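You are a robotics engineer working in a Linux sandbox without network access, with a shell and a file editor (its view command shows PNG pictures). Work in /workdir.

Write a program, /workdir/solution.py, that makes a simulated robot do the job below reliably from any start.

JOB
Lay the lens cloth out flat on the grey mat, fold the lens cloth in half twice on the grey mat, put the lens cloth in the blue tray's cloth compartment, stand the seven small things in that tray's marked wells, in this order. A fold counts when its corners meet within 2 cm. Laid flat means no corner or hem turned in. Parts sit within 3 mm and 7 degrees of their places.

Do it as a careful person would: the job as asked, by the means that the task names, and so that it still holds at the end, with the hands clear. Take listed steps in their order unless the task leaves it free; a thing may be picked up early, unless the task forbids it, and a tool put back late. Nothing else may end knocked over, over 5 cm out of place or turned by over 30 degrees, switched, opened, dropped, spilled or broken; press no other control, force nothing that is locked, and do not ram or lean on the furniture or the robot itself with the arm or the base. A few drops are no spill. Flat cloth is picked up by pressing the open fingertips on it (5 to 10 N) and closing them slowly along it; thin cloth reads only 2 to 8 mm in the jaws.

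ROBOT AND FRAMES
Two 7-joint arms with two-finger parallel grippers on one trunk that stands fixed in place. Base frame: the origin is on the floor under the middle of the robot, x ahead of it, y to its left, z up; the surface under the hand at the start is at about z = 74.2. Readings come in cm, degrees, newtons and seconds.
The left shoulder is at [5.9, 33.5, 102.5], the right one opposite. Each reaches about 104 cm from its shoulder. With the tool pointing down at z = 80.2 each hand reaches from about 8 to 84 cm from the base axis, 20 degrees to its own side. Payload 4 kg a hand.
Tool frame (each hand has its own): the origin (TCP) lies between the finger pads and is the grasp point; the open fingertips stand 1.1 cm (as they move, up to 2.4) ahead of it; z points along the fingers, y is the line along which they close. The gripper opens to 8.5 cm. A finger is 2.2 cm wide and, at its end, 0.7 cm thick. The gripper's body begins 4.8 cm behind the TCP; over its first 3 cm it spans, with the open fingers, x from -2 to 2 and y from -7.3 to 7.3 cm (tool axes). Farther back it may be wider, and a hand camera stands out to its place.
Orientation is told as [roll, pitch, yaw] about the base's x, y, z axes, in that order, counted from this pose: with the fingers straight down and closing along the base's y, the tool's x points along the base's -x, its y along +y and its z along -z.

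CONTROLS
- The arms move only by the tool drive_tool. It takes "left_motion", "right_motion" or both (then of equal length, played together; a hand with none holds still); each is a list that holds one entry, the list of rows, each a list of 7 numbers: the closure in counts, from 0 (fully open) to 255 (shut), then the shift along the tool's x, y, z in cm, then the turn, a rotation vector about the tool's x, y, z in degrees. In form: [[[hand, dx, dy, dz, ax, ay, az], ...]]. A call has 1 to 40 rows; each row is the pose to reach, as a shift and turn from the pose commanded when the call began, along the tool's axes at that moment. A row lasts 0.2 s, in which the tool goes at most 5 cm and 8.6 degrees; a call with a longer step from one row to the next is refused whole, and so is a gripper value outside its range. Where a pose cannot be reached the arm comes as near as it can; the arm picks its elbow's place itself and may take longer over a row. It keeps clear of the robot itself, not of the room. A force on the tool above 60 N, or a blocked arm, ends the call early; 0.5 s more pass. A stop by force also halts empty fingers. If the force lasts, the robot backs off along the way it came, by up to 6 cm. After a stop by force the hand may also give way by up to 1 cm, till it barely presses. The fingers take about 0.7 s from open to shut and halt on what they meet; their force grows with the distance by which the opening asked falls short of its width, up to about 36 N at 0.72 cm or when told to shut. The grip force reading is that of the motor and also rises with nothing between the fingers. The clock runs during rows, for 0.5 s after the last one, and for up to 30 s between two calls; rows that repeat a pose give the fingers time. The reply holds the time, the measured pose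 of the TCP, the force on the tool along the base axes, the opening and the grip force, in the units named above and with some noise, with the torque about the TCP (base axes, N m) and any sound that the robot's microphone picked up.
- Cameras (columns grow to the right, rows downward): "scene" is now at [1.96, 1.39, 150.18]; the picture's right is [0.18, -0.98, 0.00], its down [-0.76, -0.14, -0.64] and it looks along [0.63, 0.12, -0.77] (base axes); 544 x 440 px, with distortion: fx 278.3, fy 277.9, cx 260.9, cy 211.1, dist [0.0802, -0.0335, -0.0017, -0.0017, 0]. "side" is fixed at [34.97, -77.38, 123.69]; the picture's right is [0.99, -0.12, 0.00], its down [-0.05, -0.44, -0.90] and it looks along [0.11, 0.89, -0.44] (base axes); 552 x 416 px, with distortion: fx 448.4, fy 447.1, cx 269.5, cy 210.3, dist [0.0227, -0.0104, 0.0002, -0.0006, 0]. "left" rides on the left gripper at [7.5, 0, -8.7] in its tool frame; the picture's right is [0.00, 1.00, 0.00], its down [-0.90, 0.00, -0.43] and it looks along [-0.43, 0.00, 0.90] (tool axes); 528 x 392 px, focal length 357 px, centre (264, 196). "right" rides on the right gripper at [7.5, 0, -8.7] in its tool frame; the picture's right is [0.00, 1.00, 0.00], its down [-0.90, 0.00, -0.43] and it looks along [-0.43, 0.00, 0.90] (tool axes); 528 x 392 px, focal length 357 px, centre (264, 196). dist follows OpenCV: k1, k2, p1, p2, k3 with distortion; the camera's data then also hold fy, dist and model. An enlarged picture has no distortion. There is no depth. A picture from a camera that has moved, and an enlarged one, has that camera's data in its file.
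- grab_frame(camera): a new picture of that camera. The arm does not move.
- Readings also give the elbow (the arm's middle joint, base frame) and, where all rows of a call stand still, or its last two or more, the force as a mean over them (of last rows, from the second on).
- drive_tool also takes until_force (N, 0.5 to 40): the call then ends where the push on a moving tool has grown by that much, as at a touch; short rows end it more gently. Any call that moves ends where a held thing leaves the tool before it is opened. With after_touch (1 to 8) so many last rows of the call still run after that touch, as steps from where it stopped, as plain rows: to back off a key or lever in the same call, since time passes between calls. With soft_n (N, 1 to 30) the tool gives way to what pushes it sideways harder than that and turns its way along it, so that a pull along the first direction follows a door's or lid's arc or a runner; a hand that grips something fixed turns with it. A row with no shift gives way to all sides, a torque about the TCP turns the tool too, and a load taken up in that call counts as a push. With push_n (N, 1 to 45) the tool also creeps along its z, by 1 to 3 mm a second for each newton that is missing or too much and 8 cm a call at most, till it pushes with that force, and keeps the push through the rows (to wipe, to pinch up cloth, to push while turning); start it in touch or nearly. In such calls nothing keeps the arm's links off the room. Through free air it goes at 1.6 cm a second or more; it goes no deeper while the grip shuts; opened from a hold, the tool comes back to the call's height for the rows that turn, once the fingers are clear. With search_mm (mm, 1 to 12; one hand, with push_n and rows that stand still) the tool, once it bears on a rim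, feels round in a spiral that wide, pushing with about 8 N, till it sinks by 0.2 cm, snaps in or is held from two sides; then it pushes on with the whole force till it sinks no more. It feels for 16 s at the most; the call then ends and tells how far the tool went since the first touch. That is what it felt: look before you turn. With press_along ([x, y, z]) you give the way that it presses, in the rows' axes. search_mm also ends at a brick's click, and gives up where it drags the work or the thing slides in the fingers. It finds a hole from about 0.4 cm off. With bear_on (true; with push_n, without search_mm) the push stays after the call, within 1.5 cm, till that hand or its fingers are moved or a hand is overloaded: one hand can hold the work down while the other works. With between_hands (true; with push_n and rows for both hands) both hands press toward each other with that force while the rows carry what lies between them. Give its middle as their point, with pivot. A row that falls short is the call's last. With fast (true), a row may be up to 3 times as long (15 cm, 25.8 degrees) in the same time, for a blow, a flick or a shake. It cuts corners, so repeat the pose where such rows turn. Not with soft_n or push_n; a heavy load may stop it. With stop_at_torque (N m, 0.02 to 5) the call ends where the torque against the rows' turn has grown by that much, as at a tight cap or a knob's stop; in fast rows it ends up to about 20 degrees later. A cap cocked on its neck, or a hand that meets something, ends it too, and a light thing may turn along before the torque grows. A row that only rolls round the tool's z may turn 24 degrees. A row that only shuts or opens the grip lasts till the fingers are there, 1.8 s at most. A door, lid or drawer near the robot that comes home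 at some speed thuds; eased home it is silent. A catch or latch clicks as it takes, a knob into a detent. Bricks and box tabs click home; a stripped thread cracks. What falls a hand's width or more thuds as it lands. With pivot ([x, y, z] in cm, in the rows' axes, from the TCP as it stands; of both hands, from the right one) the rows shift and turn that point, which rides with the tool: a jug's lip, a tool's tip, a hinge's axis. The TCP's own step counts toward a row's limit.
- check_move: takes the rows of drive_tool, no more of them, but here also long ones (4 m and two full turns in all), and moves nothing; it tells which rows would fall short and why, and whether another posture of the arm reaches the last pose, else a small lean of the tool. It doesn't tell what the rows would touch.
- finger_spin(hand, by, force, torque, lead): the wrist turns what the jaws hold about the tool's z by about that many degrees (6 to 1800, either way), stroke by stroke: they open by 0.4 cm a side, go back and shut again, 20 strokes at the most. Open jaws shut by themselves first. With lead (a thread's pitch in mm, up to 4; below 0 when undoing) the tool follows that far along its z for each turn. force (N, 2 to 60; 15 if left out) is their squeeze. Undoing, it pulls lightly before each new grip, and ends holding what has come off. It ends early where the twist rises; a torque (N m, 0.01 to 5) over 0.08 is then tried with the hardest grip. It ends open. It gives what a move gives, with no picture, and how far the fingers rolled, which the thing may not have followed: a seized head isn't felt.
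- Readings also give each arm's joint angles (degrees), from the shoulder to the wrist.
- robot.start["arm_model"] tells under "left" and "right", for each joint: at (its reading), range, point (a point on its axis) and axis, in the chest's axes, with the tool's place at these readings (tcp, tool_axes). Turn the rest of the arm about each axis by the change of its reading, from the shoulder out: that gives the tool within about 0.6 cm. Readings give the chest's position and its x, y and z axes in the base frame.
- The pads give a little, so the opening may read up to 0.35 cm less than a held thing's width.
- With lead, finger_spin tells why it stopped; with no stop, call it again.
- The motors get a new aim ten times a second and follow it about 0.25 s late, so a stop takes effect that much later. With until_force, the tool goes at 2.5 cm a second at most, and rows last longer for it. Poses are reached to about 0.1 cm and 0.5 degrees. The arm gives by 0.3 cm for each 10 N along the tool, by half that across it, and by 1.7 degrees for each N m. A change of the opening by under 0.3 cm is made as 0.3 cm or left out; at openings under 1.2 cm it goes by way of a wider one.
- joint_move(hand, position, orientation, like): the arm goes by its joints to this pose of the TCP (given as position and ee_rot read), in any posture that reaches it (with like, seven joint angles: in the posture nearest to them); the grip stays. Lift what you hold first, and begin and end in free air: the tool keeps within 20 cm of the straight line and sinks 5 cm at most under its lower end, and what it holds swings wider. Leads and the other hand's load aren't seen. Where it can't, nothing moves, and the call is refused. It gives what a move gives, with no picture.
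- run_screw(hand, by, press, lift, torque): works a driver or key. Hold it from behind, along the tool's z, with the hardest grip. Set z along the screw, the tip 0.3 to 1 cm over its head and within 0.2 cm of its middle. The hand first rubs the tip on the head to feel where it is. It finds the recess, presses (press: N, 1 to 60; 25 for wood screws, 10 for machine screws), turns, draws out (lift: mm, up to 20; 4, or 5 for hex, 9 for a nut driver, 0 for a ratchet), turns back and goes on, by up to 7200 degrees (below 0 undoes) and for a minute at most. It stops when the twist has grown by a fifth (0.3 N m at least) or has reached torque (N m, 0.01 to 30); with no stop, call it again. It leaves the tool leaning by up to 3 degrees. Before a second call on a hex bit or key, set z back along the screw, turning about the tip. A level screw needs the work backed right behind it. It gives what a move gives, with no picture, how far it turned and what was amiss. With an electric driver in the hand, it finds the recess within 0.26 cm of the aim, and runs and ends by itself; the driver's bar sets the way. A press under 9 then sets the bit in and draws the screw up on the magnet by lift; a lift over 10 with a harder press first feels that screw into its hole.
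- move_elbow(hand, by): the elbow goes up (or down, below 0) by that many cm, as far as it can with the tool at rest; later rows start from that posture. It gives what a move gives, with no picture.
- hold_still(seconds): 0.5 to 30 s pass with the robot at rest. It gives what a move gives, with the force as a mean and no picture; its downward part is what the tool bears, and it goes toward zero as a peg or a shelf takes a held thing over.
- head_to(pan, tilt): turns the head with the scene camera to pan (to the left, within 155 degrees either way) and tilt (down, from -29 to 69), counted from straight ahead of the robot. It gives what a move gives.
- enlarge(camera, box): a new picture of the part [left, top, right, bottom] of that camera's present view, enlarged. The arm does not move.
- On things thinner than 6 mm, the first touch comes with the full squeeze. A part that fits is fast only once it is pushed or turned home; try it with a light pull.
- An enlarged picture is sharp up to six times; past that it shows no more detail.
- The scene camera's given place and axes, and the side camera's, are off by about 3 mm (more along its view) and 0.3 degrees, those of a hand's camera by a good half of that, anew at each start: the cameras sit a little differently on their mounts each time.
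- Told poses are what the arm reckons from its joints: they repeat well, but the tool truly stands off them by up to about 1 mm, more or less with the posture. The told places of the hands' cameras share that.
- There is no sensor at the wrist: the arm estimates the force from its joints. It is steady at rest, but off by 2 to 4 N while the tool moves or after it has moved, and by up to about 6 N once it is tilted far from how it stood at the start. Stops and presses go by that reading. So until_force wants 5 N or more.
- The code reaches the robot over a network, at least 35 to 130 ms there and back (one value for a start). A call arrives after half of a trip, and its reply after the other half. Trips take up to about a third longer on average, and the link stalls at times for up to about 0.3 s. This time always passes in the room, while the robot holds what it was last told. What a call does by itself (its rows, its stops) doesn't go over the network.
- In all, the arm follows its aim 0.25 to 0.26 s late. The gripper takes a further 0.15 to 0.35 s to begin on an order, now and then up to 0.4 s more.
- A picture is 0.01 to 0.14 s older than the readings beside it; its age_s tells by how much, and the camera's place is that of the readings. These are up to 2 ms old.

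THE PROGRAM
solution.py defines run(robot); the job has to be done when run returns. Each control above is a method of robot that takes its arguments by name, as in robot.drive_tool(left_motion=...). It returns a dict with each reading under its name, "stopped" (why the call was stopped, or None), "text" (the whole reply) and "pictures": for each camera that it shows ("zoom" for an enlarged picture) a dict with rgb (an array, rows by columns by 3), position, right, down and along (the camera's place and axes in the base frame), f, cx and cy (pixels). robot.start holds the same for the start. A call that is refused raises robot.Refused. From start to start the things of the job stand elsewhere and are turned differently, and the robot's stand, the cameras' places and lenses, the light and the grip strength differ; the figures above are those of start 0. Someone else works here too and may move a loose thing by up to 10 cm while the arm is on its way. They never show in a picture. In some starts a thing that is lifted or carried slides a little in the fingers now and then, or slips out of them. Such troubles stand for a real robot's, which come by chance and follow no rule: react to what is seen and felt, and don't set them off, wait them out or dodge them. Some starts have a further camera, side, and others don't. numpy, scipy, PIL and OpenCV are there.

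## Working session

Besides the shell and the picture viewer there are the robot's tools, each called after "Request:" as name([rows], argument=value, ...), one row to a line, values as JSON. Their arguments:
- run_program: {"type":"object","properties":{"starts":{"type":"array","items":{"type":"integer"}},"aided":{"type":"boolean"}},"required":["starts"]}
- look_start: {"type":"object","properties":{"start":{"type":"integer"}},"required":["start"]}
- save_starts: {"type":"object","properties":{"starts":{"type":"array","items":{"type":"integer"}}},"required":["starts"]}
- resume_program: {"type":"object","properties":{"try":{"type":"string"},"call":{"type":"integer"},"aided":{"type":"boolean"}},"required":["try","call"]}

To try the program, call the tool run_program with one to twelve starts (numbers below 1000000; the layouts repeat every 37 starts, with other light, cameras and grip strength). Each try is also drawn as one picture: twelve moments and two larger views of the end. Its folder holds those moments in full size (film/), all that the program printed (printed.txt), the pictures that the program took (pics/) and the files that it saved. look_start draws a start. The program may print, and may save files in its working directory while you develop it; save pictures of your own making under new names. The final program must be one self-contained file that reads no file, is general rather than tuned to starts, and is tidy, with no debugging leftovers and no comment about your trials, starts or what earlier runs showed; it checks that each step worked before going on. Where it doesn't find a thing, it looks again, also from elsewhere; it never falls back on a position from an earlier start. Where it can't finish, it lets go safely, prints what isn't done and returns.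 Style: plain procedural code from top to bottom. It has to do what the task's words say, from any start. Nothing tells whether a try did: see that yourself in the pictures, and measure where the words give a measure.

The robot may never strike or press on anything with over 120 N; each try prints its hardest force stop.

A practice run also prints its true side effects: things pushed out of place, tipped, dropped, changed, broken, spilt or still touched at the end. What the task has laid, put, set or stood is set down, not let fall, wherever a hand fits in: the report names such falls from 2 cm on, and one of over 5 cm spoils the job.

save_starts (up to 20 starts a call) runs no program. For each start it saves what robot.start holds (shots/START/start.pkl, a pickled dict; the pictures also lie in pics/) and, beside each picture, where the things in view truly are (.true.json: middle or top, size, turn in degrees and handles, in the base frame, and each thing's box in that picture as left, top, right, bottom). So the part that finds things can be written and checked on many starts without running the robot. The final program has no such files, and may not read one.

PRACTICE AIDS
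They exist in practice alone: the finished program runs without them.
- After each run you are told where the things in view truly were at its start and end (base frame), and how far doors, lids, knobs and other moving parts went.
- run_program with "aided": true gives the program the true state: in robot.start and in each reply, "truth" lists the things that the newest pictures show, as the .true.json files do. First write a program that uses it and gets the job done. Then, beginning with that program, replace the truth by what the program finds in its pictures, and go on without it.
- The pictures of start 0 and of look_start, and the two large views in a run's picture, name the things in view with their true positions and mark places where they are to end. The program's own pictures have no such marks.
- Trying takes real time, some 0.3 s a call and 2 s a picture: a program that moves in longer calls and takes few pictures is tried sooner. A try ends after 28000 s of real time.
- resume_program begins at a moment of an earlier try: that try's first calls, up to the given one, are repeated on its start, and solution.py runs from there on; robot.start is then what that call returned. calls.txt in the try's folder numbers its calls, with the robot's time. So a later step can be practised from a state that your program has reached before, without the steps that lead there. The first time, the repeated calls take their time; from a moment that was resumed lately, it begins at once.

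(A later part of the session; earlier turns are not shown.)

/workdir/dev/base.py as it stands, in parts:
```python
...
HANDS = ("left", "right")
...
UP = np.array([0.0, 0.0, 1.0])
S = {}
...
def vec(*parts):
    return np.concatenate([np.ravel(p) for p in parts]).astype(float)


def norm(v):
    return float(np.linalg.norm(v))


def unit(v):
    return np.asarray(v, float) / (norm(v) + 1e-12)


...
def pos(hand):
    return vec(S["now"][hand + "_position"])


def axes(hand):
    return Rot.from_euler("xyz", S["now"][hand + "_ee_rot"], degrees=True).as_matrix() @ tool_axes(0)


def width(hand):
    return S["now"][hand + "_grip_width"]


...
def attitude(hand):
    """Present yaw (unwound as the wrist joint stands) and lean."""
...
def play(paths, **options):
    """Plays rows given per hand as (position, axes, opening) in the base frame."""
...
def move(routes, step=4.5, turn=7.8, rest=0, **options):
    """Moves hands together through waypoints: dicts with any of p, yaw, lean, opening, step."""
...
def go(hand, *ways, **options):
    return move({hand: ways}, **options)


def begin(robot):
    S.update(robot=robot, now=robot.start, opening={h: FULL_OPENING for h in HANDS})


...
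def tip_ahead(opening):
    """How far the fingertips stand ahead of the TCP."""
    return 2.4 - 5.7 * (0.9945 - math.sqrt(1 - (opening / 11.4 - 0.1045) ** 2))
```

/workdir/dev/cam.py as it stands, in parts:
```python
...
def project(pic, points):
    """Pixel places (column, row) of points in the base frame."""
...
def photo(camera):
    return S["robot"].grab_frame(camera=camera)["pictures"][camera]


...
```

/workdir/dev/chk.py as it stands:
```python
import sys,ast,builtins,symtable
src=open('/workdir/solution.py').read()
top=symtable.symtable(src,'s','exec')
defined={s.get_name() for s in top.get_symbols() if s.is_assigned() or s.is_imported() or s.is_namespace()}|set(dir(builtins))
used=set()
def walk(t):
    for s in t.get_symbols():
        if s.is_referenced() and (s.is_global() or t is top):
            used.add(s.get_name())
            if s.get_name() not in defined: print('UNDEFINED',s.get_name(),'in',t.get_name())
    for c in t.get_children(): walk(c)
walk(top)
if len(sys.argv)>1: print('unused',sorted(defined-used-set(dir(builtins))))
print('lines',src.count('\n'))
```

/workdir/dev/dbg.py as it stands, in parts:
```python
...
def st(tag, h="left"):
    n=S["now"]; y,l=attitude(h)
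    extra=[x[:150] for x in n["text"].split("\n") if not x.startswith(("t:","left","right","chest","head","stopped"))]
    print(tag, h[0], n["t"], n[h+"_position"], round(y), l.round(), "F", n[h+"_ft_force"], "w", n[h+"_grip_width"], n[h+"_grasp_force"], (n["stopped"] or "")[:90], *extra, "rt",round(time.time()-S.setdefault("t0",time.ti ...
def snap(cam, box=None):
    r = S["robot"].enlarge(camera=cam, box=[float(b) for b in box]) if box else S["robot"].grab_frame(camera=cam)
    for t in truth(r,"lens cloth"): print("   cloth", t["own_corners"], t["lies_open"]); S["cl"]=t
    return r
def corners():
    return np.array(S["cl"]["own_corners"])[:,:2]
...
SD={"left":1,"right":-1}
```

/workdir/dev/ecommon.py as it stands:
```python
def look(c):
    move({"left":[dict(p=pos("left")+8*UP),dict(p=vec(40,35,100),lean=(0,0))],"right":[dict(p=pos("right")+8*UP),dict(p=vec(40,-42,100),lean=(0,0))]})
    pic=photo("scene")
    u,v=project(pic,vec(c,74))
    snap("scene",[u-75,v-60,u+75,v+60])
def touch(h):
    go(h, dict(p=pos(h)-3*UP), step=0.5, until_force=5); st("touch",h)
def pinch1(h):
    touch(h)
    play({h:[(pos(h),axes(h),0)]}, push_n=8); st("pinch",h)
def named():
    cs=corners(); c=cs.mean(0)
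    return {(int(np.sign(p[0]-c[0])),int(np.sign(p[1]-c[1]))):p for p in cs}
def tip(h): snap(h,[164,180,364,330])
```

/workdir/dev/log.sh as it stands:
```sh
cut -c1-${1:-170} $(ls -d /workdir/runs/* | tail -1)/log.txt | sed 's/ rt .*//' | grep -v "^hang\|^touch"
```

View /tmp/a.png

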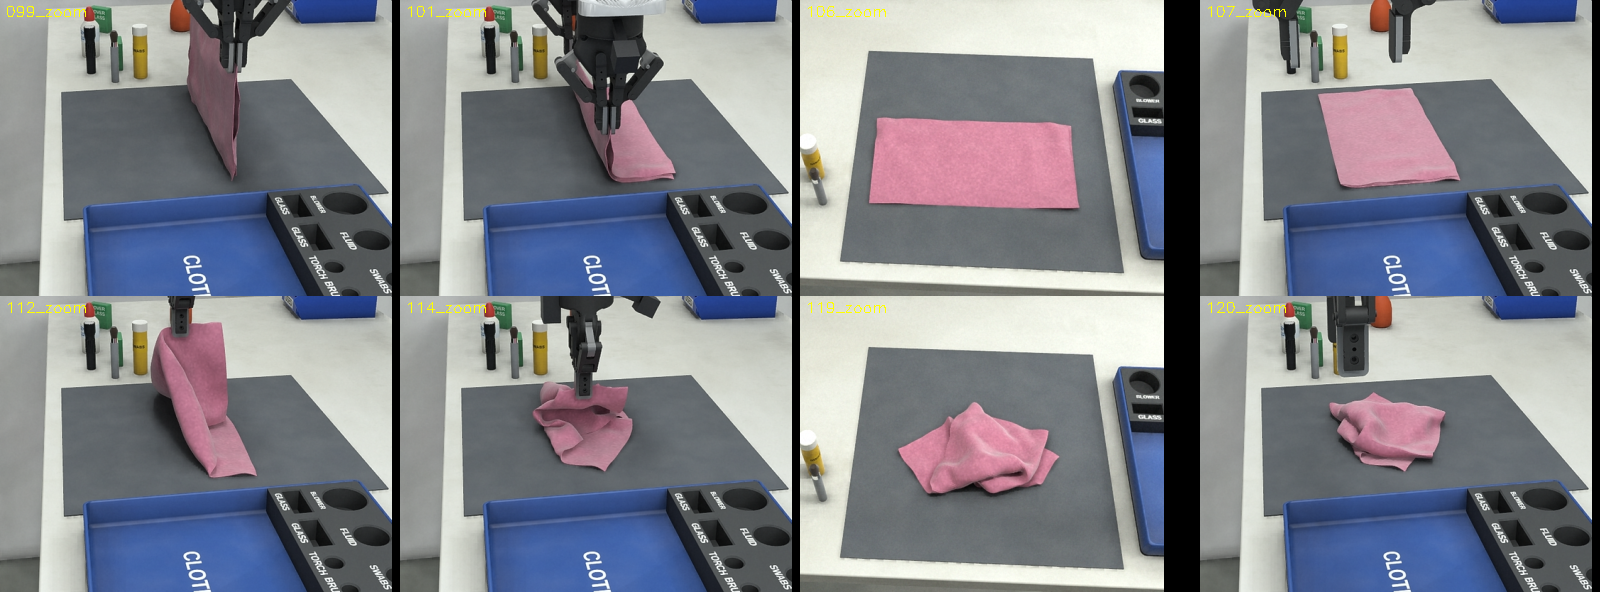

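```bash
cd /workdir; sed -n 74,82p runs/017_start27/calls.txt; cat > dev/e13.py <<'EOF'
def pinch(spots,op,z=0):
    move({h:[dict(p=vec(xy,86), yaw=yaw, lean=(0,0), opening=op), dict(p=vec(xy,78)), dict(p=vec(xy,76.65+z+tip_ahead(op)-2.4),step=1)] for h,(xy,yaw) in spots.items()})
    play({h:[(pos(h),axes(h),0)] for h in spots}, push_n=8)
    for h in spots: st("pinch",h)
BOX=[150,120,430,330]
def run(robot):
    begin(robot)
    S["opening"]={h:width(h) for h in HANDS}
    snap("scene"); m=vec(51.5,-5.5); op=5.5
    cs=corners(); h="right"
    spots={h:(cs.mean(0)+vec(-14.8+1.3,0),-180)}
    pinch(spots,op,0.1); snap("side",[140,200,340,350])
    def P(x,s,z): return vec(spots[h][0]+vec(x,s),76.7+z)
    go(h,dict(p=P(0,0,5),lean=(-10,0),step=1.5),rest=2); st("up",h); snap("side",BOX)
    go(h,dict(p=P(4,0,13),lean=(-30,0),step=1.5),rest=2); st("up",h); snap("side",BOX)
    go(h,dict(p=P(8,0,21),lean=(-45,0),step=1.5),rest=2); st("apex",h); snap("side",BOX); 
    pic=photo("scene"); u,v=project(pic,vec(m,82)); snap("scene",[u-75,v-60,u+75,v+60])
    go(h,*[dict(p=P(8,s,z),step=1.5) for s,z in ((9,21),(5,16),(-3,8))]); snap("side",BOX)
    go(h,*[dict(p=P(8,s,z),step=1.5) for s,z in ((-9,2),(-12,0.5))])
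    go(h,dict(opening=7),rest=4)
    look(m); snap("side",BOX)
EOF
cat dev/base.py dev/cam.py dev/dbg.py dev/ecommon.py dev/e13.py > solution.py; python3 dev/chk.py
```

```text
74 196.4 s enlarge
75 198.3 s drive_tool
76 200.7 s drive_tool
77 203.2 s drive_tool
78 203.2 s grab_frame
79 203.3 s enlarge
80 203.4 s enlarge
81 207.9 s drive_tool
82 213.4 s drive_tool
lines 302
```

Request:
resume_program(try="017_start27", call=77, aided=true)

```text
start 27: the program ran to its end; ended at 231 s after 20 calls; force stops 0; side effects: none; picture: runs/018_start27/film.png
truly, at the start (base frame, cm): lens cloth middle [64.8, 20.8, 76.1], its own corners [[60.7, 30.7, 74.1], [64.8, 21.4, 74.0], [73.8, 11.3, 74.1], [58.7, 16.5, 74.1]], 22% lying open; grey mat top [51.5, -5.5, 74.2], turned -90.0 degrees; blue tray's cloth compartment top [44.8, -37.5, 74.4], turned -90.0 degrees; air blower middle [56.9, 44.4, 79.2], turned 161.0 degrees; lens fluid bottle middle [38.1, 30.9, 78.6], turned 35.0 degrees; swab tube middle [45.8, 18.6, 78.5], turned 61.0 degrees; pen torch middle [37.7, 21.9, 78.1], turned -108.0 degrees; lens brush middle [41.4, 17.1, 78.4], turned -83.0 degrees; cover glass box middle [42.4, 24.3, 76.5], turned -92.0 degrees; cover glass box middle [40.8, 45.9, 76.5], turned 142.0 degrees; lens care tray middle [50.0, -37.5, 75.7], turned -90.0 degrees
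truly, at the end (base frame, cm): lens cloth middle [50.6, -8.2, 75.5], its own corners [[53.5, 0.9, 74.7], [51.8, -0.5, 74.4], [51.4, -0.9, 74.5], [53.6, -1.6, 74.3]], 22% lying open; grey mat top [51.5, -5.5, 74.2], turned -90.0 degrees; blue tray's cloth compartment top [44.8, -37.5, 74.4], turned -90.0 degrees; air blower middle [56.9, 44.4, 79.2], turned 161.0 degrees; lens fluid bottle middle [38.1, 30.9, 78.6], turned 35.0 degrees; swab tube middle [45.8, 18.6, 78.5], turned 61.0 degrees; pen torch middle [37.7, 21.9, 78.1], turned -108.0 degrees; lens brush middle [41.4, 17.1, 78.4], turned -83.0 degrees; cover glass box middle [42.4, 24.3, 76.5], turned -92.0 degrees; cover glass box middle [40.8, 45.9, 76.5], turned 142.0 degrees; lens care tray middle [50.0, -37.5, 75.7], turned -90.0 degrees
```

```bash
cd /workdir; sh dev/log.sh; python3 dev/sheet.py last 'pics/*zoom.png' 4 400 -8:
```

```text
   cloth [[56.2, -19.5, 74.3], [56.0, 10.2, 74.4], [56.1, 10.7, 74.5], [56.0, -18.8, 74.5]] 0.5
pinch r 209.9 [42.98, -4.05, 77.05] -180 [0. 1.] F [-0.1, 1.3, 9.6] w 0.68 17.6 
   cloth [[55.8, -19.5, 74.3], [54.4, 10.1, 74.8], [54.1, 10.1, 74.8], [55.3, -18.4, 74.4]] 0.48
up r 211.7 [42.41, -4.53, 81.24] -180 [-10.  -0.] F [0.1, 0.7, 0.5] w 0.2 5.1 
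   cloth [[55.6, -18.6, 74.3], [52.2, 9.1, 74.7], [52.0, 9.2, 74.7], [55.0, -17.5, 74.4]] 0.44
up r 214.1 [46.56, -4.34, 89.69] -180 [-30.  -0.] F [0.8, 2.5, 1.0] w 0.2 5.2 
   cloth [[52.4, -16.0, 74.3], [49.1, 4.7, 74.5], [49.3, 5.9, 74.3], [52.2, -15.1, 74.4]] 0.26
apex r 218.9 [49.83, -4.47, 96.41] -181 [-38.   4.] F [0.1, 4.6, 0.8] w 0.2 5.3 
   cloth [[51.2, -6.9, 74.5], [49.5, -0.3, 77.4], [50.3, -0.6, 77.3], [51.3, -7.9, 75.5]] 0.13
   cloth [[51.2, -6.6, 74.5], [49.5, -0.3, 77.4], [50.4, -0.7, 77.3], [51.4, -7.8, 75.5]] 0.13
   cloth [[53.5, 1.1, 74.6], [50.9, 5.3, 74.3], [51.7, 4.9, 74.2], [53.6, -1.6, 74.3]] 0.21
   cloth [[53.5, 0.9, 74.7], [51.8, -0.5, 74.4], [51.4, -0.9, 74.5], [53.6, -1.6, 74.3]] 0.22
   cloth [[53.5, 0.9, 74.7], [51.8, -0.5, 74.4], [51.4, -0.9, 74.5], [53.6, -1.6, 74.3]] 0.22
/workdir/runs/018_start27 8
```

View /tmp/a.png

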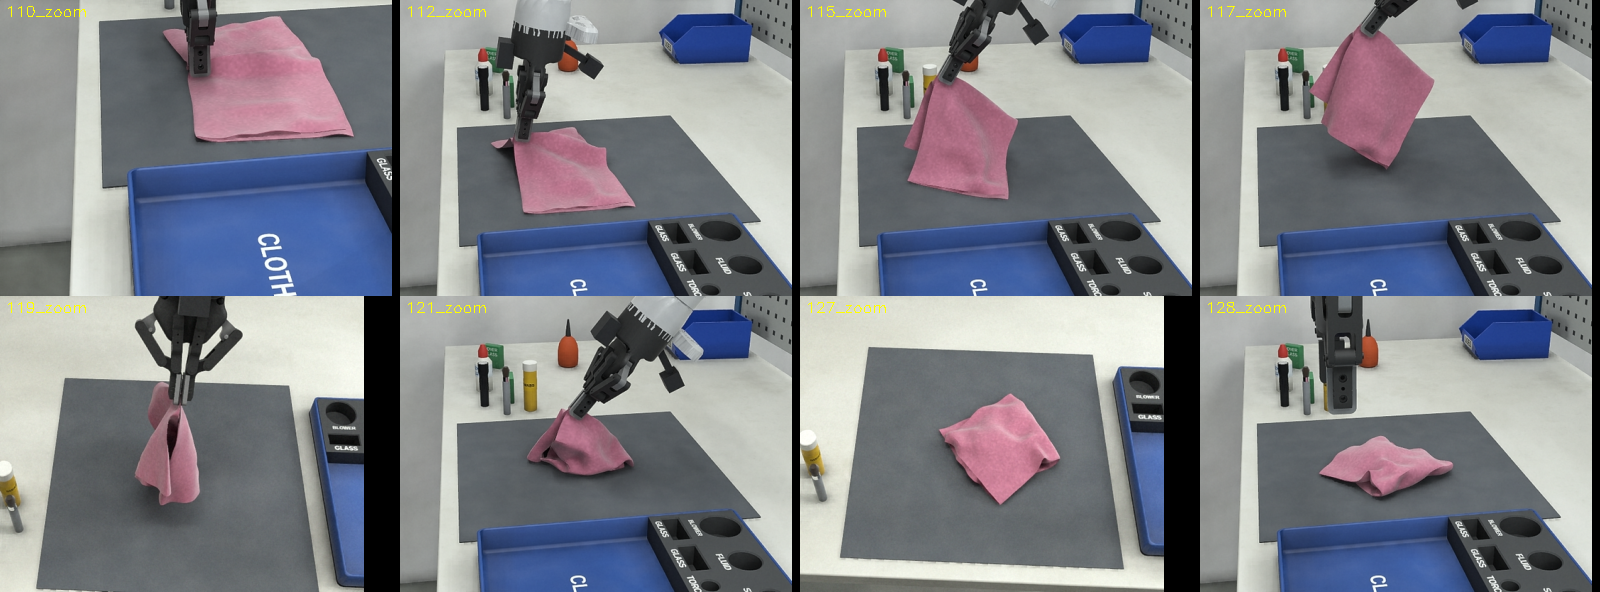

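```bash
cd /workdir; cat > dev/e14.py <<'EOF'
def corner_drop(lean):
    a=math.radians(norm(lean)); return vec(unit(lean)*(2.4*math.sin(a)-1.1*math.cos(a)*(a>0.02)), 2.4-2.4*math.cos(a)-1.1*math.sin(a))
BOX=[150,150,410,345]
def run(robot):
    begin(robot)
    S["opening"]={h:width(h) for h in HANDS}
    snap("scene"); m=vec(51.5,-5.5); op=6
    cs=corners(); c=cs.mean(0)
    A=c+vec(-14.8+1.2,0); B=c+vec(-1.3,0)
    lean={"left":vec(12,0),"right":vec(-12,0)}; yaw={"left":-360,"right":-180}; at={"left":A,"right":B}
    def P(h,x,s,z): return vec(at[h]+vec(x,s),76.85+z)
    move({h:[dict(p=vec(at[h]+vec(-SD[h]*6,0),90),yaw=yaw[h],lean=lean[h],opening=op),dict(p=P(h,0,0,1.5)),dict(p=P(h,0,0,tip_ahead(op)-2.4),step=1)] for h in HANDS}); st("at"); st("at","right")
    play({h:[(pos(h),axes(h),0)] for h in HANDS}, push_n=8); st("pinch"); st("pinch","right"); snap("side",[140,200,340,350])
    move({"left":[dict(p=P("left",0.5,0,4),lean=(0,0),step=1.5)],"right":[dict(p=P("right",0,0,0.5),lean=(-25,0))]},rest=2); st("up"); st("up","right"); snap("side",BOX)
    move({"left":[dict(p=P("left",1,0,10),lean=(-3,0),step=1.5)],"right":[dict(p=P("right",0,0,5),lean=(-30,0))]},rest=2); snap("side",BOX)
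    move({"left":[dict(p=P("left",0,0,14),lean=(12,0),step=1.5)],"right":[dict(p=P("right",0,0,14),lean=(-12,0),step=1.5)]},rest=2); st("apex"); st("apex","right"); snap("side",BOX)
    pic=photo("scene"); u,v=project(pic,vec(m,82)); snap("scene",[u-75,v-60,u+75,v+60])
    move({h:[dict(p=P(h,0,s,z),step=1.5) for s,z in ((6,14),(3,11),(-3,6))] for h in HANDS}); snap("side",BOX)
    move({h:[dict(p=P(h,0,s,z),step=1.5) for s,z in ((-7,2),(-11,0.8))] for h in HANDS})
    move({h:[dict(opening=7)] for h in HANDS},rest=4)
    move({h:[dict(p=pos(h)+vec(-SD[h]*4,0,8))] for h in HANDS})
    move({"left":[dict(p=vec(35,35,100),lean=(0,0),yaw=-270)],"right":[dict(p=vec(45,-42,100),lean=(0,0))]})
    pic=photo("scene"); u,v=project(pic,vec(m,74)); snap("scene",[u-75,v-60,u+75,v+60]); snap("side",BOX)
EOF
cat dev/base.py dev/cam.py dev/dbg.py dev/ecommon.py dev/e14.py > solution.py; python3 dev/chk.py
```

```text
lines 304
```

Request:
resume_program(try="017_start27", call=77, aided=true)

```text
start 27: the program ran to its end; ended at 237 s after 22 calls; force stops 0; side effects: none; picture: runs/019_start27/film.png
truly, at the start (base frame, cm): lens cloth middle [64.8, 20.8, 76.1], its own corners [[60.7, 30.7, 74.1], [64.8, 21.4, 74.0], [73.8, 11.3, 74.1], [58.7, 16.5, 74.1]], 22% lying open; grey mat top [51.5, -5.5, 74.2], turned -90.0 degrees; blue tray's cloth compartment top [44.8, -37.5, 74.4], turned -90.0 degrees; air blower middle [56.9, 44.4, 79.2], turned 161.0 degrees; lens fluid bottle middle [38.1, 30.9, 78.6], turned 35.0 degrees; swab tube middle [45.8, 18.6, 78.5], turned 61.0 degrees; pen torch middle [37.7, 21.9, 78.1], turned -108.0 degrees; lens brush middle [41.4, 17.1, 78.4], turned -83.0 degrees; cover glass box middle [42.4,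 24.3, 76.5], turned -92.0 degrees; cover glass box middle [40.8, 45.9, 76.5], turned 142.0 degrees; lens care tray middle [50.0, -37.5, 75.7], turned -90.0 degrees
truly, at the end (base frame, cm): lens cloth middle [48.7, -9.7, 74.6], its own corners [[56.3, -2.5, 74.7], [54.9, -2.4, 75.0], [56.1, -3.5, 74.8], [56.2, -4.2, 74.3]], 26% lying open; grey mat top [51.5, -5.5, 74.2], turned -90.0 degrees; blue tray's cloth compartment top [44.8, -37.5, 74.4], turned -90.0 degrees; air blower middle [56.9, 44.4, 79.2], turned 161.0 degrees; lens fluid bottle middle [38.1, 30.9, 78.6], turned 35.0 degrees; swab tube middle [45.8, 18.6, 78.5], turned 61.0 degrees; pen torch middle [37.7, 21.9, 78.1], turned -108.0 degrees; lens brush middle [41.4, 17.1, 78.4], turned -83.0 degrees; cover glass box middle [42.4, 24.3, 76.5], turned -92.0 degrees; cover glass box middle [40.8, 45.9, 76.5], turned 142.0 degrees; lens care tray middle [50.0, -37.5, 75.7], turned -90.0 degrees
```

```bash
cd /workdir; sh dev/log.sh; python3 dev/sheet.py last 'pics/*zoom.png' 4 400 -8:
```

```text
   cloth [[56.2, -19.5, 74.3], [56.0, 10.2, 74.4], [56.1, 10.7, 74.5], [56.0, -18.8, 74.5]] 0.5
at l 212.6 [42.44, -4.37, 76.39] -360 [12.  0.] F [-1.3, -0.1, 0.1] w 6.0 0.0 
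at r 212.6 [54.85, -4.35, 76.42] -180 [-12.   0.] F [-1.5, 1.2, 4.6] w 6.04 0.4 
pinch l 218.1 [42.74, -4.25, 76.88] -360 [13. -0.] F [1.9, 4.8, 8.9] w 0.24 10.6 
pinch r 218.1 [54.84, -3.95, 77.0] -180 [-12.   1.] F [-0.9, 4.4, 8.3] w 0.32 10.6 
   cloth [[57.1, -16.7, 74.3], [54.2, 9.4, 74.8], [55.4, 8.0, 74.6], [57.1, -15.0, 74.5]] 0.43
up l 219.7 [42.84, -4.46, 80.4] -360 [-1. -0.] F [2.9, -1.2, -2.0] w 0.24 10.3 
up r 219.7 [54.64, -4.68, 77.03] -180 [-25.  -0.] F [-2.2, 4.5, 4.9] w 0.32 11.2 
   cloth [[56.1, -16.9, 74.3], [53.6, 8.6, 74.9], [54.7, 7.2, 74.7], [55.6, -15.7, 74.7]] 0.42
   cloth [[52.7, -15.0, 74.3], [50.6, 5.8, 75.0], [51.9, 4.8, 74.7], [52.6, -13.7, 74.4]] 0.3
apex l 224.8 [42.51, -4.39, 90.98] -360 [12. -0.] F [3.3, 0.2, -0.7] w 0.24 10.2 
apex r 224.8 [54.75, -4.35, 90.81] -180 [-12.   0.] F [-2.9, 1.6, 0.0] w 0.32 11.0 
   cloth [[56.0, -5.2, 74.8], [54.2, -3.0, 75.2], [55.9, -3.4, 76.7], [56.2, -5.3, 76.7]] 0.07
   cloth [[56.0, -5.5, 74.8], [54.2, -3.2, 75.1], [55.9, -3.7, 76.7], [56.2, -5.6, 76.7]] 0.07
   cloth [[56.2, 1.1, 74.7], [54.7, 2.0, 74.9], [56.0, 1.2, 74.9], [56.0, -2.5, 74.3]] 0.18
   cloth [[56.3, -2.5, 74.7], [54.9, -2.4, 75.0], [56.1, -3.5, 74.8], [56.2, -4.2, 74.3]] 0.26
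   cloth [[56.3, -2.5, 74.7], [54.9, -2.4, 75.0], [56.1, -3.5, 74.8], [56.2, -4.2, 74.3]] 0.26
/workdir/runs/019_start27 8
```

View /tmp/a.png

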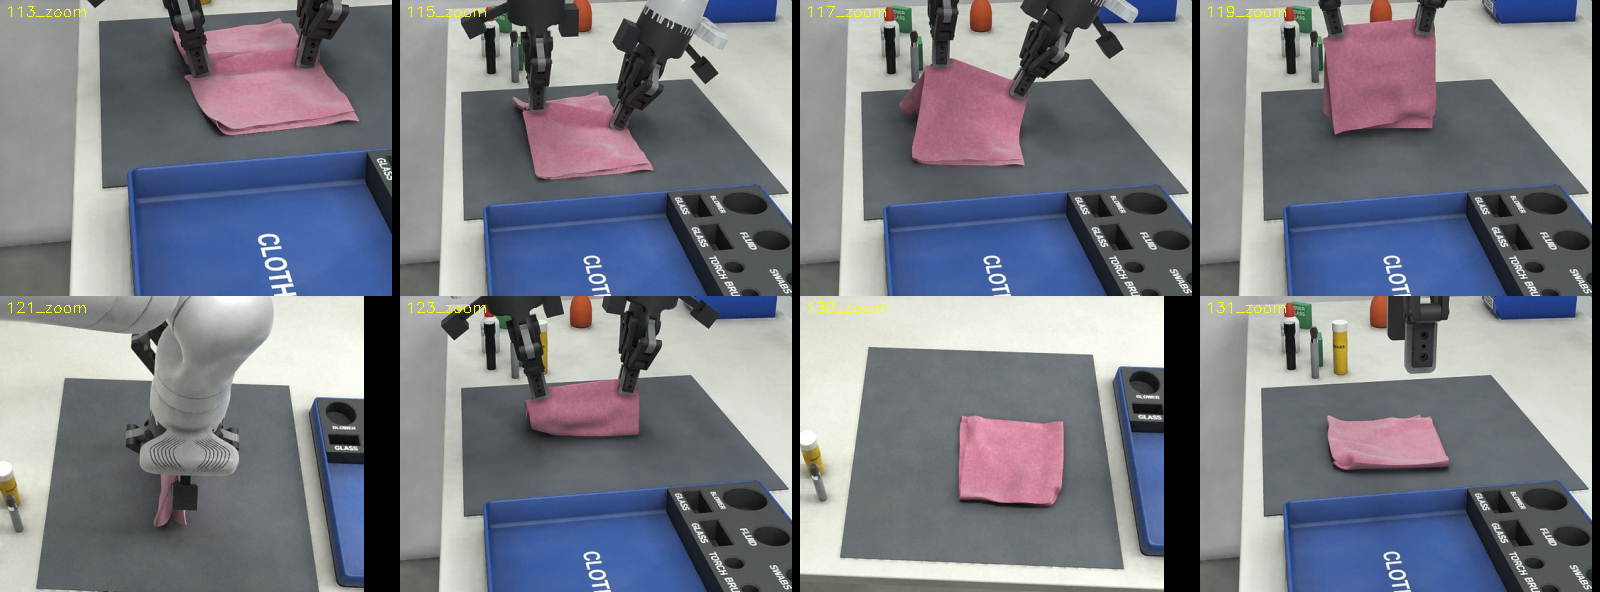

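```bash
cd /workdir; tail -5 runs/019_start27/calls.txt; cat > dev/e15.py <<'EOF'
BOX=[150,170,450,395]
def run(robot):
    begin(robot)
    S["opening"]={h:width(h) for h in HANDS}
    snap("scene"); m=vec(51.5,-5.5); op=6; h="right"
    A=vec(48.7,-17.3+op/2-0.8); T=vec(44.8,-37.5)
    go(h,dict(p=vec(A,88),yaw=-180,lean=(0,0),opening=op),dict(p=vec(A,78.5)),dict(p=vec(A,76.95+tip_ahead(op)-2.4),step=1)); st("at",h); snap(h,[114,105,414,330])
    play({h:[(pos(h),axes(h),0)]}, push_n=8); st("pinch",h); snap(h,[114,105,414,330])
    go(h,dict(p=vec(A,79),step=1.5),dict(p=vec(A+vec(0,5),88),step=1.5),dict(p=vec(A+vec(0,5),95),step=1.5),rest=2); st("up",h); snap("side",[150,120,430,330])
    pic=photo("scene"); u,v=project(pic,vec(m+vec(0,-15),82)); snap("scene",[u-75,v-60,u+75,v+60])
    go(h,dict(p=vec(T+vec(0,7.5),93),step=2),rest=5)
    go(h,*[dict(p=vec(T+vec(0,s),z),step=1.5) for s,z in ((7.5,88.5),(4,84),(-1,79),(-3,77.6))]); snap("scene",[u-35,v-40,u+115,v+80])
    go(h,dict(opening=op),rest=4); snap(h,[114,105,414,330])
    go(h,dict(p=pos(h)+10*UP),dict(p=vec(35,-65,100)))
    snap("scene",[u-35,v-40,u+115,v+80]); snap("side",BOX)
EOF
cat dev/base.py dev/cam.py dev/dbg.py dev/ecommon.py dev/e15.py > solution.py; python3 dev/chk.py
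```

```text
95 234.0 s drive_tool
96 237.1 s drive_tool
97 237.1 s grab_frame
98 237.2 s enlarge
99 237.2 s enlarge
lines 296
```

Request:
resume_program(try="019_start27", call=96, aided=true)

```text
start 27: the program ran to its end; ended at 264 s after 17 calls; force stops 0; side effects: none; picture: runs/020_start27/film.png
truly, at the start (base frame, cm): lens cloth middle [64.8, 20.8, 76.1], its own corners [[60.7, 30.7, 74.1], [64.8, 21.4, 74.0], [73.8, 11.3, 74.1], [58.7, 16.5, 74.1]], 22% lying open; grey mat top [51.5, -5.5, 74.2], turned -90.0 degrees; blue tray's cloth compartment top [44.8, -37.5, 74.4], turned -90.0 degrees; air blower middle [56.9, 44.4, 79.2], turned 161.0 degrees; lens fluid bottle middle [38.1, 30.9, 78.6], turned 35.0 degrees; swab tube middle [45.8, 18.6, 78.5], turned 61.0 degrees; pen torch middle [37.7, 21.9, 78.1], turned -108.0 degrees; lens brush middle [41.4, 17.1, 78.4], turned -83.0 degrees; cover glass box middle [42.4, 24.3, 76.5], turned -92.0 degrees; cover glass box middle [40.8, 45.9, 76.5], turned 142.0 degrees; lens care tray middle [50.0, -37.5, 75.7], turned -90.0 degrees
truly, at the end (base frame, cm): lens cloth middle [44.3, -35.0, 75.0], its own corners [[50.9, -27.8, 77.7], [50.3, -28.9, 75.9], [51.7, -30.4, 74.8], [50.9, -28.3, 74.8]], 25% lying open; grey mat top [51.5, -5.5, 74.2], turned -90.0 degrees; blue tray's cloth compartment top [44.8, -37.5, 74.4], turned -90.0 degrees; air blower middle [56.9, 44.4, 79.2], turned 161.0 degrees; lens fluid bottle middle [38.1, 30.9, 78.6], turned 35.0 degrees; swab tube middle [45.8, 18.6, 78.5], turned 61.0 degrees; pen torch middle [37.7, 21.9, 78.1], turned -108.0 degrees; lens brush middle [41.4, 17.1, 78.4], turned -83.0 degrees; cover glass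 box middle [42.4, 24.3, 76.5], turned -92.0 degrees; cover glass box middle [40.8, 45.9, 76.5], turned 142.0 degrees; lens care tray middle [50.0, -37.5, 75.7], turned -90.0 degrees
```

```bash
cd /workdir; sh dev/log.sh; python3 dev/sheet.py last 'pics/*zoom.png' 4 400 -8:
```

```text
   cloth [[56.3, -2.5, 74.7], [54.9, -2.4, 75.0], [56.1, -3.5, 74.8], [56.2, -4.2, 74.3]] 0.26
at r 240.4 [48.63, -15.17, 76.34] -180 [ 0. -0.] F [-0.6, 1.9, 4.7] w 6.0 0.0 
   cloth [[56.4, -2.5, 74.7], [54.9, -2.4, 75.0], [56.1, -3.5, 74.8], [56.2, -4.2, 74.3]] 0.26
pinch r 246.0 [48.79, -15.42, 76.85] -180 [-0. -1.] F [-1.9, -3.8, 8.0] w 0.68 4.7 
   cloth [[56.4, -2.7, 74.7], [54.4, -3.9, 75.3], [56.1, -6.0, 75.4], [56.2, -4.2, 74.3]] 0.24
up r 250.6 [48.47, -9.98, 94.7] -180 [-0. -0.] F [-1.2, 0.9, 0.9] w 0.24 26.3 
   cloth [[54.8, -10.2, 76.8], [53.6, -9.2, 79.6], [55.6, -9.7, 81.8], [54.5, -11.8, 78.8]] 0.07
   cloth [[54.8, -10.3, 76.8], [53.6, -9.3, 79.6], [55.6, -9.7, 81.8], [54.6, -11.8, 78.8]] 0.07
   cloth [[50.8, -27.9, 77.7], [50.3, -28.9, 76.0], [51.7, -30.5, 74.9], [50.9, -28.3, 74.9]] 0.25
   cloth [[50.9, -27.8, 77.7], [50.3, -28.9, 75.9], [51.7, -30.4, 74.8], [50.9, -28.3, 74.8]] 0.25
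   cloth [[50.9, -27.8, 77.7], [50.3, -28.9, 75.9], [51.7, -30.4, 74.8], [50.9, -28.3, 74.8]] 0.25
   cloth [[50.9, -27.8, 77.7], [50.3, -28.9, 75.9], [51.7, -30.4, 74.8], [50.9, -28.3, 74.8]] 0.25
/workdir/runs/020_start27 8
```

View /tmp/a.png

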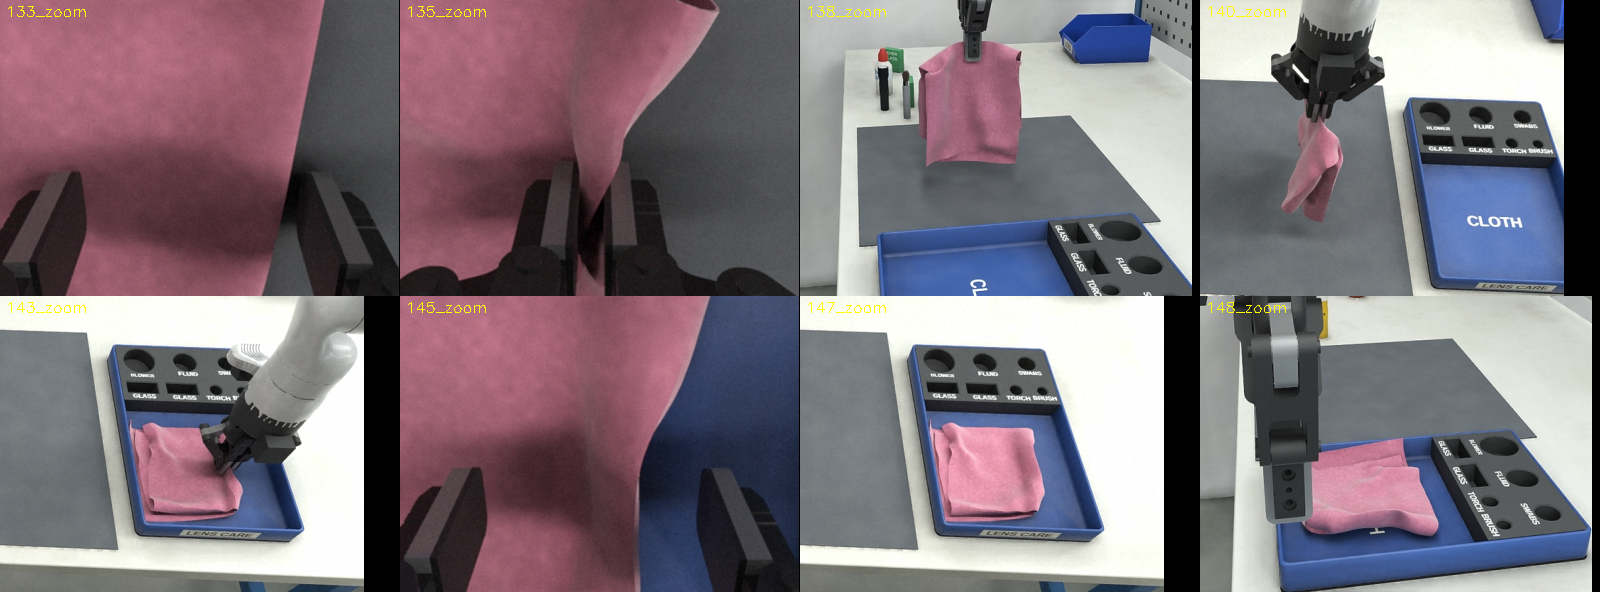

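```bash
cd /workdir; cat >> dev/ecommon.py <<'EOF'
def press_height(opening, lean=0.0):
    a=math.radians(lean); return 74.33+tip_ahead(opening)*math.cos(a)+1.0*math.sin(a)
def pinch(spots,op):
    move({h:[dict(p=vec(xy-0.5*vec(lean),86), yaw=yaw, lean=lean, opening=op), dict(p=vec(xy,78.3)), dict(p=vec(xy,press_height(op,norm(lean))+0.1),step=1)] for h,(xy,yaw,lean) in spots.items()})
    play({h:[(pos(h),axes(h),g) for g in (op,op,op,op,0)] for h in spots}, push_n=8)
    for h in spots: st("pinch",h)
def away(m):
    move({h:[dict(p=pos(h)+8*UP+vec(-0.4*attitude(h)[1],0))] for h in HANDS})
    move({"left":[dict(p=vec(40,40,100),lean=(0,0),yaw=-180)],"right":[dict(p=vec(40,-60,100),lean=(0,0),yaw=-220)]})
    pic=photo("scene"); u,v=project(pic,vec(m,74)); snap("scene",[u-75,v-60,u+75,v+60])
EOF
cat > dev/e16.py <<'EOF'
BOX=[170,150,430,345]
def run(robot):
    begin(robot)
    S["opening"]={h:width(h) for h in HANDS}
    snap("scene"); m=vec(51.5,-5.5)
    N=named(); op=6
    spots={h:((N[(1,SD[h])]+N[(-1,SD[h])])/2+vec(0,-SD[h]*2.0),-180+90*SD[h],(0,0)) for h in HANDS}
    pinch(spots,op); x0=spots["left"][0][0]
    def P(h,s,z): return vec(spots[h][0]+vec(s+40-x0,0),76.7+z)
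    move({h:[dict(p=pos(h)+2*UP,step=1.5),dict(p=pos(h)+13.5*UP,step=1.5),dict(p=P(h,-1,14),step=2)] for h in HANDS},rest=3)
    move({h:[dict(p=P(h,s,z),step=1.5) for s,z in ((2,11),(7,6),(11,2),(16.5,0.6))] for h in HANDS})
    move({h:[dict(opening=5)] for h in HANDS},rest=4)
    away(m)
    cs=corners(); c=cs.mean(0)
    A,B="right","left"
    at={A:c+vec(14.8-1.3,0),B:c+vec(1.3,0)}
    pinch({A:(at[A],-180,(-10,0)),B:(at[B],-360,(14,0))},op)
    def P(h,x,s,z): return vec(at[h]+vec(x,s),76.9+z)
    move({A:[dict(p=P(A,-0.3,0,4),lean=(2,0),step=1.5),dict(p=P(A,-1,0,12),lean=(14,0),step=1.5)],B:[dict(p=P(B,0,0,0.5),lean=(26,0)),dict(p=P(B,0.7,0,6),lean=(40,0))]},rest=2); st("up",A); st("up",B); snap("side",BOX)
    go(B,dict(opening=4),rest=3); snap("side",BOX)
    go(B,dict(p=pos(B)+3*axes(B)[:,2]+vec(0.6,0,0.3),step=1.5),rest=1); snap("side",BOX)
    go(B,dict(opening=0)); st("regrip",B); snap("side",BOX)
    move({A:[dict(p=P(A,0,0,14),lean=(-10,0),step=1.5)],B:[dict(p=P(B,0.9,0,12.5),lean=(14,0),step=1.5)]},rest=2); st("apex",A); st("apex",B); snap("side",BOX)
    dz={A:0,B:-1.5}; dx={A:0,B:0.9}
    move({h:[dict(p=P(h,dx[h],s,max(z+dz[h],0.4)),step=1.5) for s,z in ((7,14),(4,11),(-2,6),(-6,2),(-11,0.6))] for h in HANDS}); snap("side",BOX)
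    move({h:[dict(opening=5)] for h in HANDS},rest=4)
    away(m); snap("side",BOX)
EOF
cat dev/base.py dev/cam.py dev/dbg.py dev/ecommon.py dev/e16.py > solution.py; python3 dev/chk.py
```

```text
lines 318
```

Request:
resume_program(try="012_start27", call=67, aided=true)

```text
start 27: the program ran to its end; ended at 245 s after 30 calls; force stops 0; side effects: none; picture: runs/021_start27/film.png
truly, at the start (base frame, cm): lens cloth middle [64.8, 20.8, 76.1], its own corners [[60.7, 30.7, 74.1], [64.8, 21.4, 74.0], [73.8, 11.3, 74.1], [58.7, 16.5, 74.1]], 22% lying open; grey mat top [51.5, -5.5, 74.2], turned -90.0 degrees; blue tray's cloth compartment top [44.8, -37.5, 74.4], turned -90.0 degrees; air blower middle [56.9, 44.4, 79.2], turned 161.0 degrees; lens fluid bottle middle [38.1, 30.9, 78.6], turned 35.0 degrees; swab tube middle [45.8, 18.6, 78.5], turned 61.0 degrees; pen torch middle [37.7, 21.9, 78.1], turned -108.0 degrees; lens brush middle [41.4, 17.1, 78.4], turned -83.0 degrees; cover glass box middle [42.4, 24.3, 76.5], turned -92.0 degrees; cover glass box middle [40.8, 45.9, 76.5], turned 142.0 degrees; lens care tray middle [50.0, -37.5, 75.7], turned -90.0 degrees
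truly, at the end (base frame, cm): lens cloth middle [50.0, -10.9, 74.9], its own corners [[41.5, -6.6, 74.3], [43.6, -6.0, 74.8], [44.4, -4.5, 77.5], [43.0, -4.0, 74.3]], 26% lying open; grey mat top [51.5, -5.5, 74.2], turned -90.0 degrees; blue tray's cloth compartment top [44.8, -37.5, 74.4], turned -90.0 degrees; air blower middle [56.9, 44.4, 79.2], turned 161.0 degrees; lens fluid bottle middle [38.1, 30.9, 78.6], turned 35.0 degrees; swab tube middle [45.8, 18.6, 78.5], turned 61.0 degrees; pen torch middle [37.7, 21.9, 78.1], turned -108.0 degrees; lens brush middle [41.4, 17.1, 78.4], turned -83.0 degrees; cover glass box middle [42.4, 24.3, 76.5], turned -92.0 degrees; cover glass box middle [40.8, 45.9, 76.5], turned 142.0 degrees; lens care tray middle [50.0, -37.5, 75.7], turned -90.0 degrees
```

```bash
cd /workdir; sh dev/log.sh; python3 dev/sheet.py last 'pics/*zoom.png' 4 400 -8:
```

```text
   cloth [[38.3, -19.7, 74.6], [37.9, 10.1, 74.3], [67.7, 10.7, 74.3], [67.6, -18.8, 74.3]] 1.0
pinch l 190.9 [52.91, 8.29, 76.71] -90 [ 0. -0.] F [-0.8, 0.2, 7.9] w 0.24 4.8 
pinch r 190.9 [52.99, -17.25, 76.73] -270 [0. 0.] F [-1.1, 0.8, 7.7] w 0.24 9.3 
   cloth [[44.0, -19.0, 74.9], [44.9, 10.6, 74.3], [45.1, 11.3, 74.3], [43.9, -18.3, 74.3]] 0.5
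pinch r 219.3 [58.26, -3.67, 76.84] -180 [-10.   0.] F [-0.7, 3.5, 9.4] w 0.36 5.2 
pinch l 219.3 [46.2, -4.22, 76.93] -360 [14. -0.] F [-0.6, -3.6, 8.2] w 0.28 27.0 
up r 222.1 [57.0, -4.09, 88.36] -180 [13. -1.] F [-1.5, 0.9, 1.0] w 0.32 5.0 
up l 222.1 [46.42, -3.53, 82.32] -360 [40.  0.] F [-0.3, -0.2, -0.9] w 0.24 26.9 
   cloth [[45.9, -12.3, 74.8], [50.0, 5.0, 74.3], [52.2, 6.5, 75.6], [48.7, -15.1, 74.7]] 0.29
   cloth [[46.1, -12.1, 74.8], [50.0, 4.9, 74.3], [52.3, 6.4, 75.6], [48.8, -15.0, 74.7]] 0.29
   cloth [[46.1, -12.1, 74.8], [50.0, 4.9, 74.3], [52.3, 6.4, 75.6], [48.8, -15.0, 74.7]] 0.29
regrip l 226.9 [48.9, -3.44, 80.24] -360 [40.  0.] F [-1.9, -0.6, 1.3] w 0.28 27.0 
   cloth [[46.1, -10.5, 75.0], [49.9, 4.3, 74.3], [52.0, 5.8, 75.9], [48.7, -13.1, 74.7]] 0.25
apex r 229.3 [57.84, -3.87, 90.92] -180 [-10.   0.] F [-3.0, 1.4, 0.9] w 0.32 5.1 
apex l 229.3 [46.71, -3.91, 89.43] -360 [14. -0.] F [2.6, 0.3, -0.8] w 0.28 26.6 
   cloth [[41.3, -5.3, 78.4], [45.3, -0.7, 78.5], [46.5, -0.5, 75.8], [43.5, -2.9, 75.4]] 0.09
   cloth [[41.5, -6.6, 74.3], [43.8, -6.3, 75.6], [44.5, -4.8, 77.9], [43.3, -4.0, 74.3]] 0.21
   cloth [[41.5, -6.6, 74.3], [43.6, -6.0, 74.8], [44.4, -4.5, 77.5], [43.0, -4.0, 74.3]] 0.26
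   cloth [[41.5, -6.6, 74.3], [43.6, -6.0, 74.8], [44.4, -4.5, 77.5], [43.0, -4.0, 74.3]] 0.26
/workdir/runs/021_start27 8
```

View /tmp/a.png

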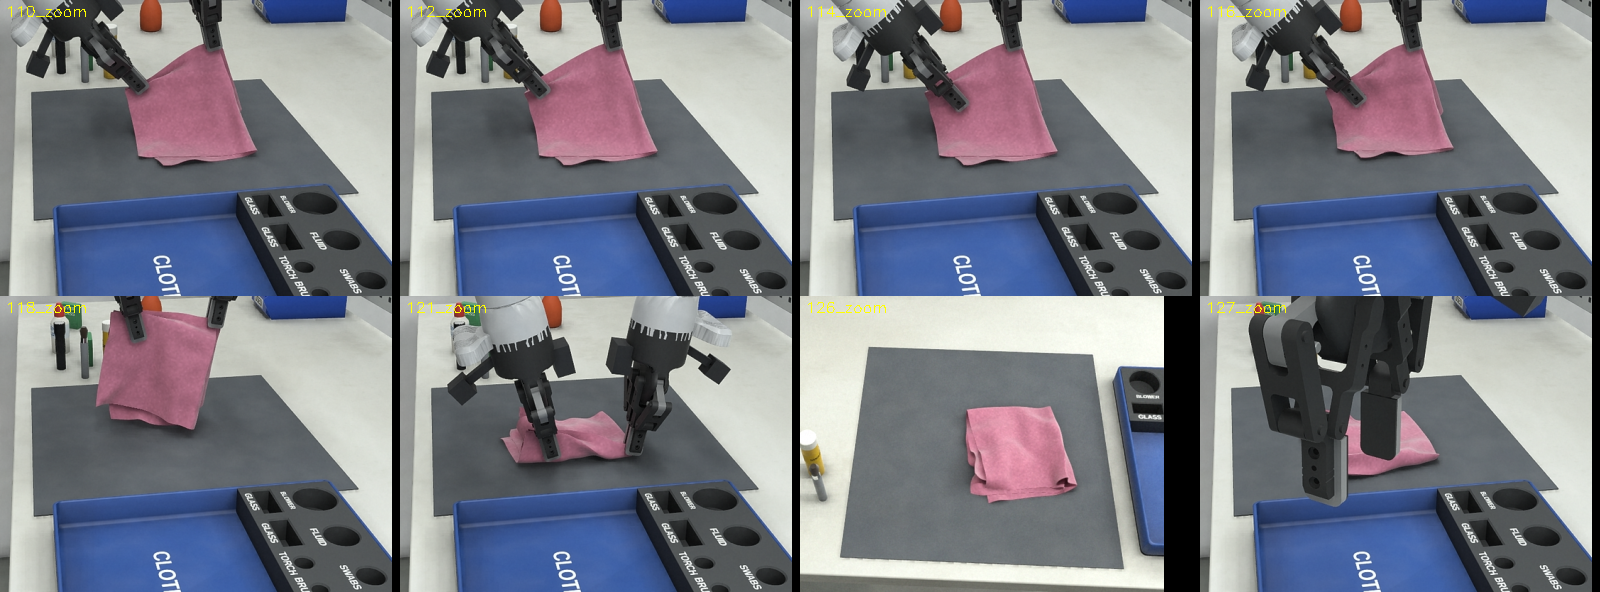

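```bash
cd /workdir; sed -n 74,80p runs/021_start27/calls.txt; cat > dev/e17.py <<'EOF'
BOX=[170,150,430,345]
def run(robot):
    begin(robot)
    S["opening"]={h:width(h) for h in HANDS}
    snap("scene"); m=vec(51.5,-5.5); op=6.5
    cs=corners(); c=cs.mean(0)
    A,B="right","left"
    at={A:c+vec(14.8-1.3,0),B:c+vec(1.3,0)}
    pinch({A:(at[A],-180,(0,0))},op)
    pic=photo("scene"); u,v=project(pic,vec(c+vec(8,0),76)); SB=[u-55,v-45,u+55,v+40]; snap("scene",SB)
    def P(h,x,s,z): return vec(at[h]+vec(x,s),76.9+z)
    go(A,dict(p=P(A,-0.3,0,4),lean=(10,0),step=1.5),dict(p=P(A,-1,0,13),lean=(24,0),step=1.5),rest=2); st("up",A); snap("scene",SB); snap("side",BOX)
    go(B,dict(p=vec(at[B]+vec(-6,0),92),lean=(40,0),yaw=-360,opening=7)); snap(B,[64,0,464,300])
    go(B,dict(p=P(B,1.3,0,6),step=1.5),rest=1); snap("side",BOX)
    go(B,dict(opening=0)); st("regrip",B)
    move({A:[dict(p=P(A,0,0,14),lean=(-3,0),step=1.5)],B:[dict(p=P(B,0.4,0,13.5),lean=(16,0),step=1.5)]},rest=2); st("apex",A); st("apex",B); snap("side",BOX)
    dz={A:0,B:-0.5}; dx={A:0,B:0.4}
    move({h:[dict(p=P(h,dx[h],s,max(z+dz[h],0.4)),step=1.5) for s,z in ((7,14),(4,11),(-2,6),(-6,2),(-11,0.6))] for h in HANDS})
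    move({h:[dict(opening=5)] for h in HANDS},rest=4)
    away(m); snap("side",BOX)
EOF
cat dev/base.py dev/cam.py dev/dbg.py dev/ecommon.py dev/e17.py > solution.py; python3 dev/chk.py
```

```text
74 203.6 s drive_tool
75 206.5 s drive_tool
76 206.6 s grab_frame
77 206.6 s enlarge
78 213.0 s drive_tool
79 219.3 s drive_tool
80 222.1 s drive_tool
lines 311
```

Request:
resume_program(try="021_start27", call=75, aided=true)

```text
start 27: the program ran to its end; ended at 246 s after 22 calls; force stops 0; side effects: none; picture: runs/022_start27/film.png
truly, at the start (base frame, cm): lens cloth middle [64.8, 20.8, 76.1], its own corners [[60.7, 30.7, 74.1], [64.8, 21.4, 74.0], [73.8, 11.3, 74.1], [58.7, 16.5, 74.1]], 22% lying open; grey mat top [51.5, -5.5, 74.2], turned -90.0 degrees; blue tray's cloth compartment top [44.8, -37.5, 74.4], turned -90.0 degrees; air blower middle [56.9, 44.4, 79.2], turned 161.0 degrees; lens fluid bottle middle [38.1, 30.9, 78.6], turned 35.0 degrees; swab tube middle [45.8, 18.6, 78.5], turned 61.0 degrees; pen torch middle [37.7, 21.9, 78.1], turned -108.0 degrees; lens brush middle [41.4, 17.1, 78.4], turned -83.0 degrees; cover glass box middle [42.4, 24.3, 76.5], turned -92.0 degrees; cover glass box middle [40.8, 45.9, 76.5], turned 142.0 degrees; lens care tray middle [50.0, -37.5, 75.7], turned -90.0 degrees
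truly, at the end (base frame, cm): lens cloth middle [54.3, -8.0, 76.0], its own corners [[53.4, -4.9, 74.4], [47.5, -4.8, 74.3], [53.3, 2.6, 74.3], [52.8, -5.0, 74.2]], 24% lying open; grey mat top [51.5, -5.5, 74.2], turned -90.0 degrees; blue tray's cloth compartment top [44.8, -37.5, 74.4], turned -90.0 degrees; air blower middle [56.9, 44.4, 79.2], turned 161.0 degrees; lens fluid bottle middle [38.1, 30.9, 78.6], turned 35.0 degrees; swab tube middle [45.8, 18.6, 78.5], turned 61.0 degrees; pen torch middle [37.7, 21.9, 78.1], turned -108.0 degrees; lens brush middle [41.4, 17.1, 78.4], turned -83.0 degrees; cover glass box middle [42.4, 24.3, 76.5], turned -92.0 degrees; cover glass box middle [40.8, 45.9, 76.5], turned 142.0 degrees; lens care tray middle [50.0, -37.5, 75.7], turned -90.0 degrees
```

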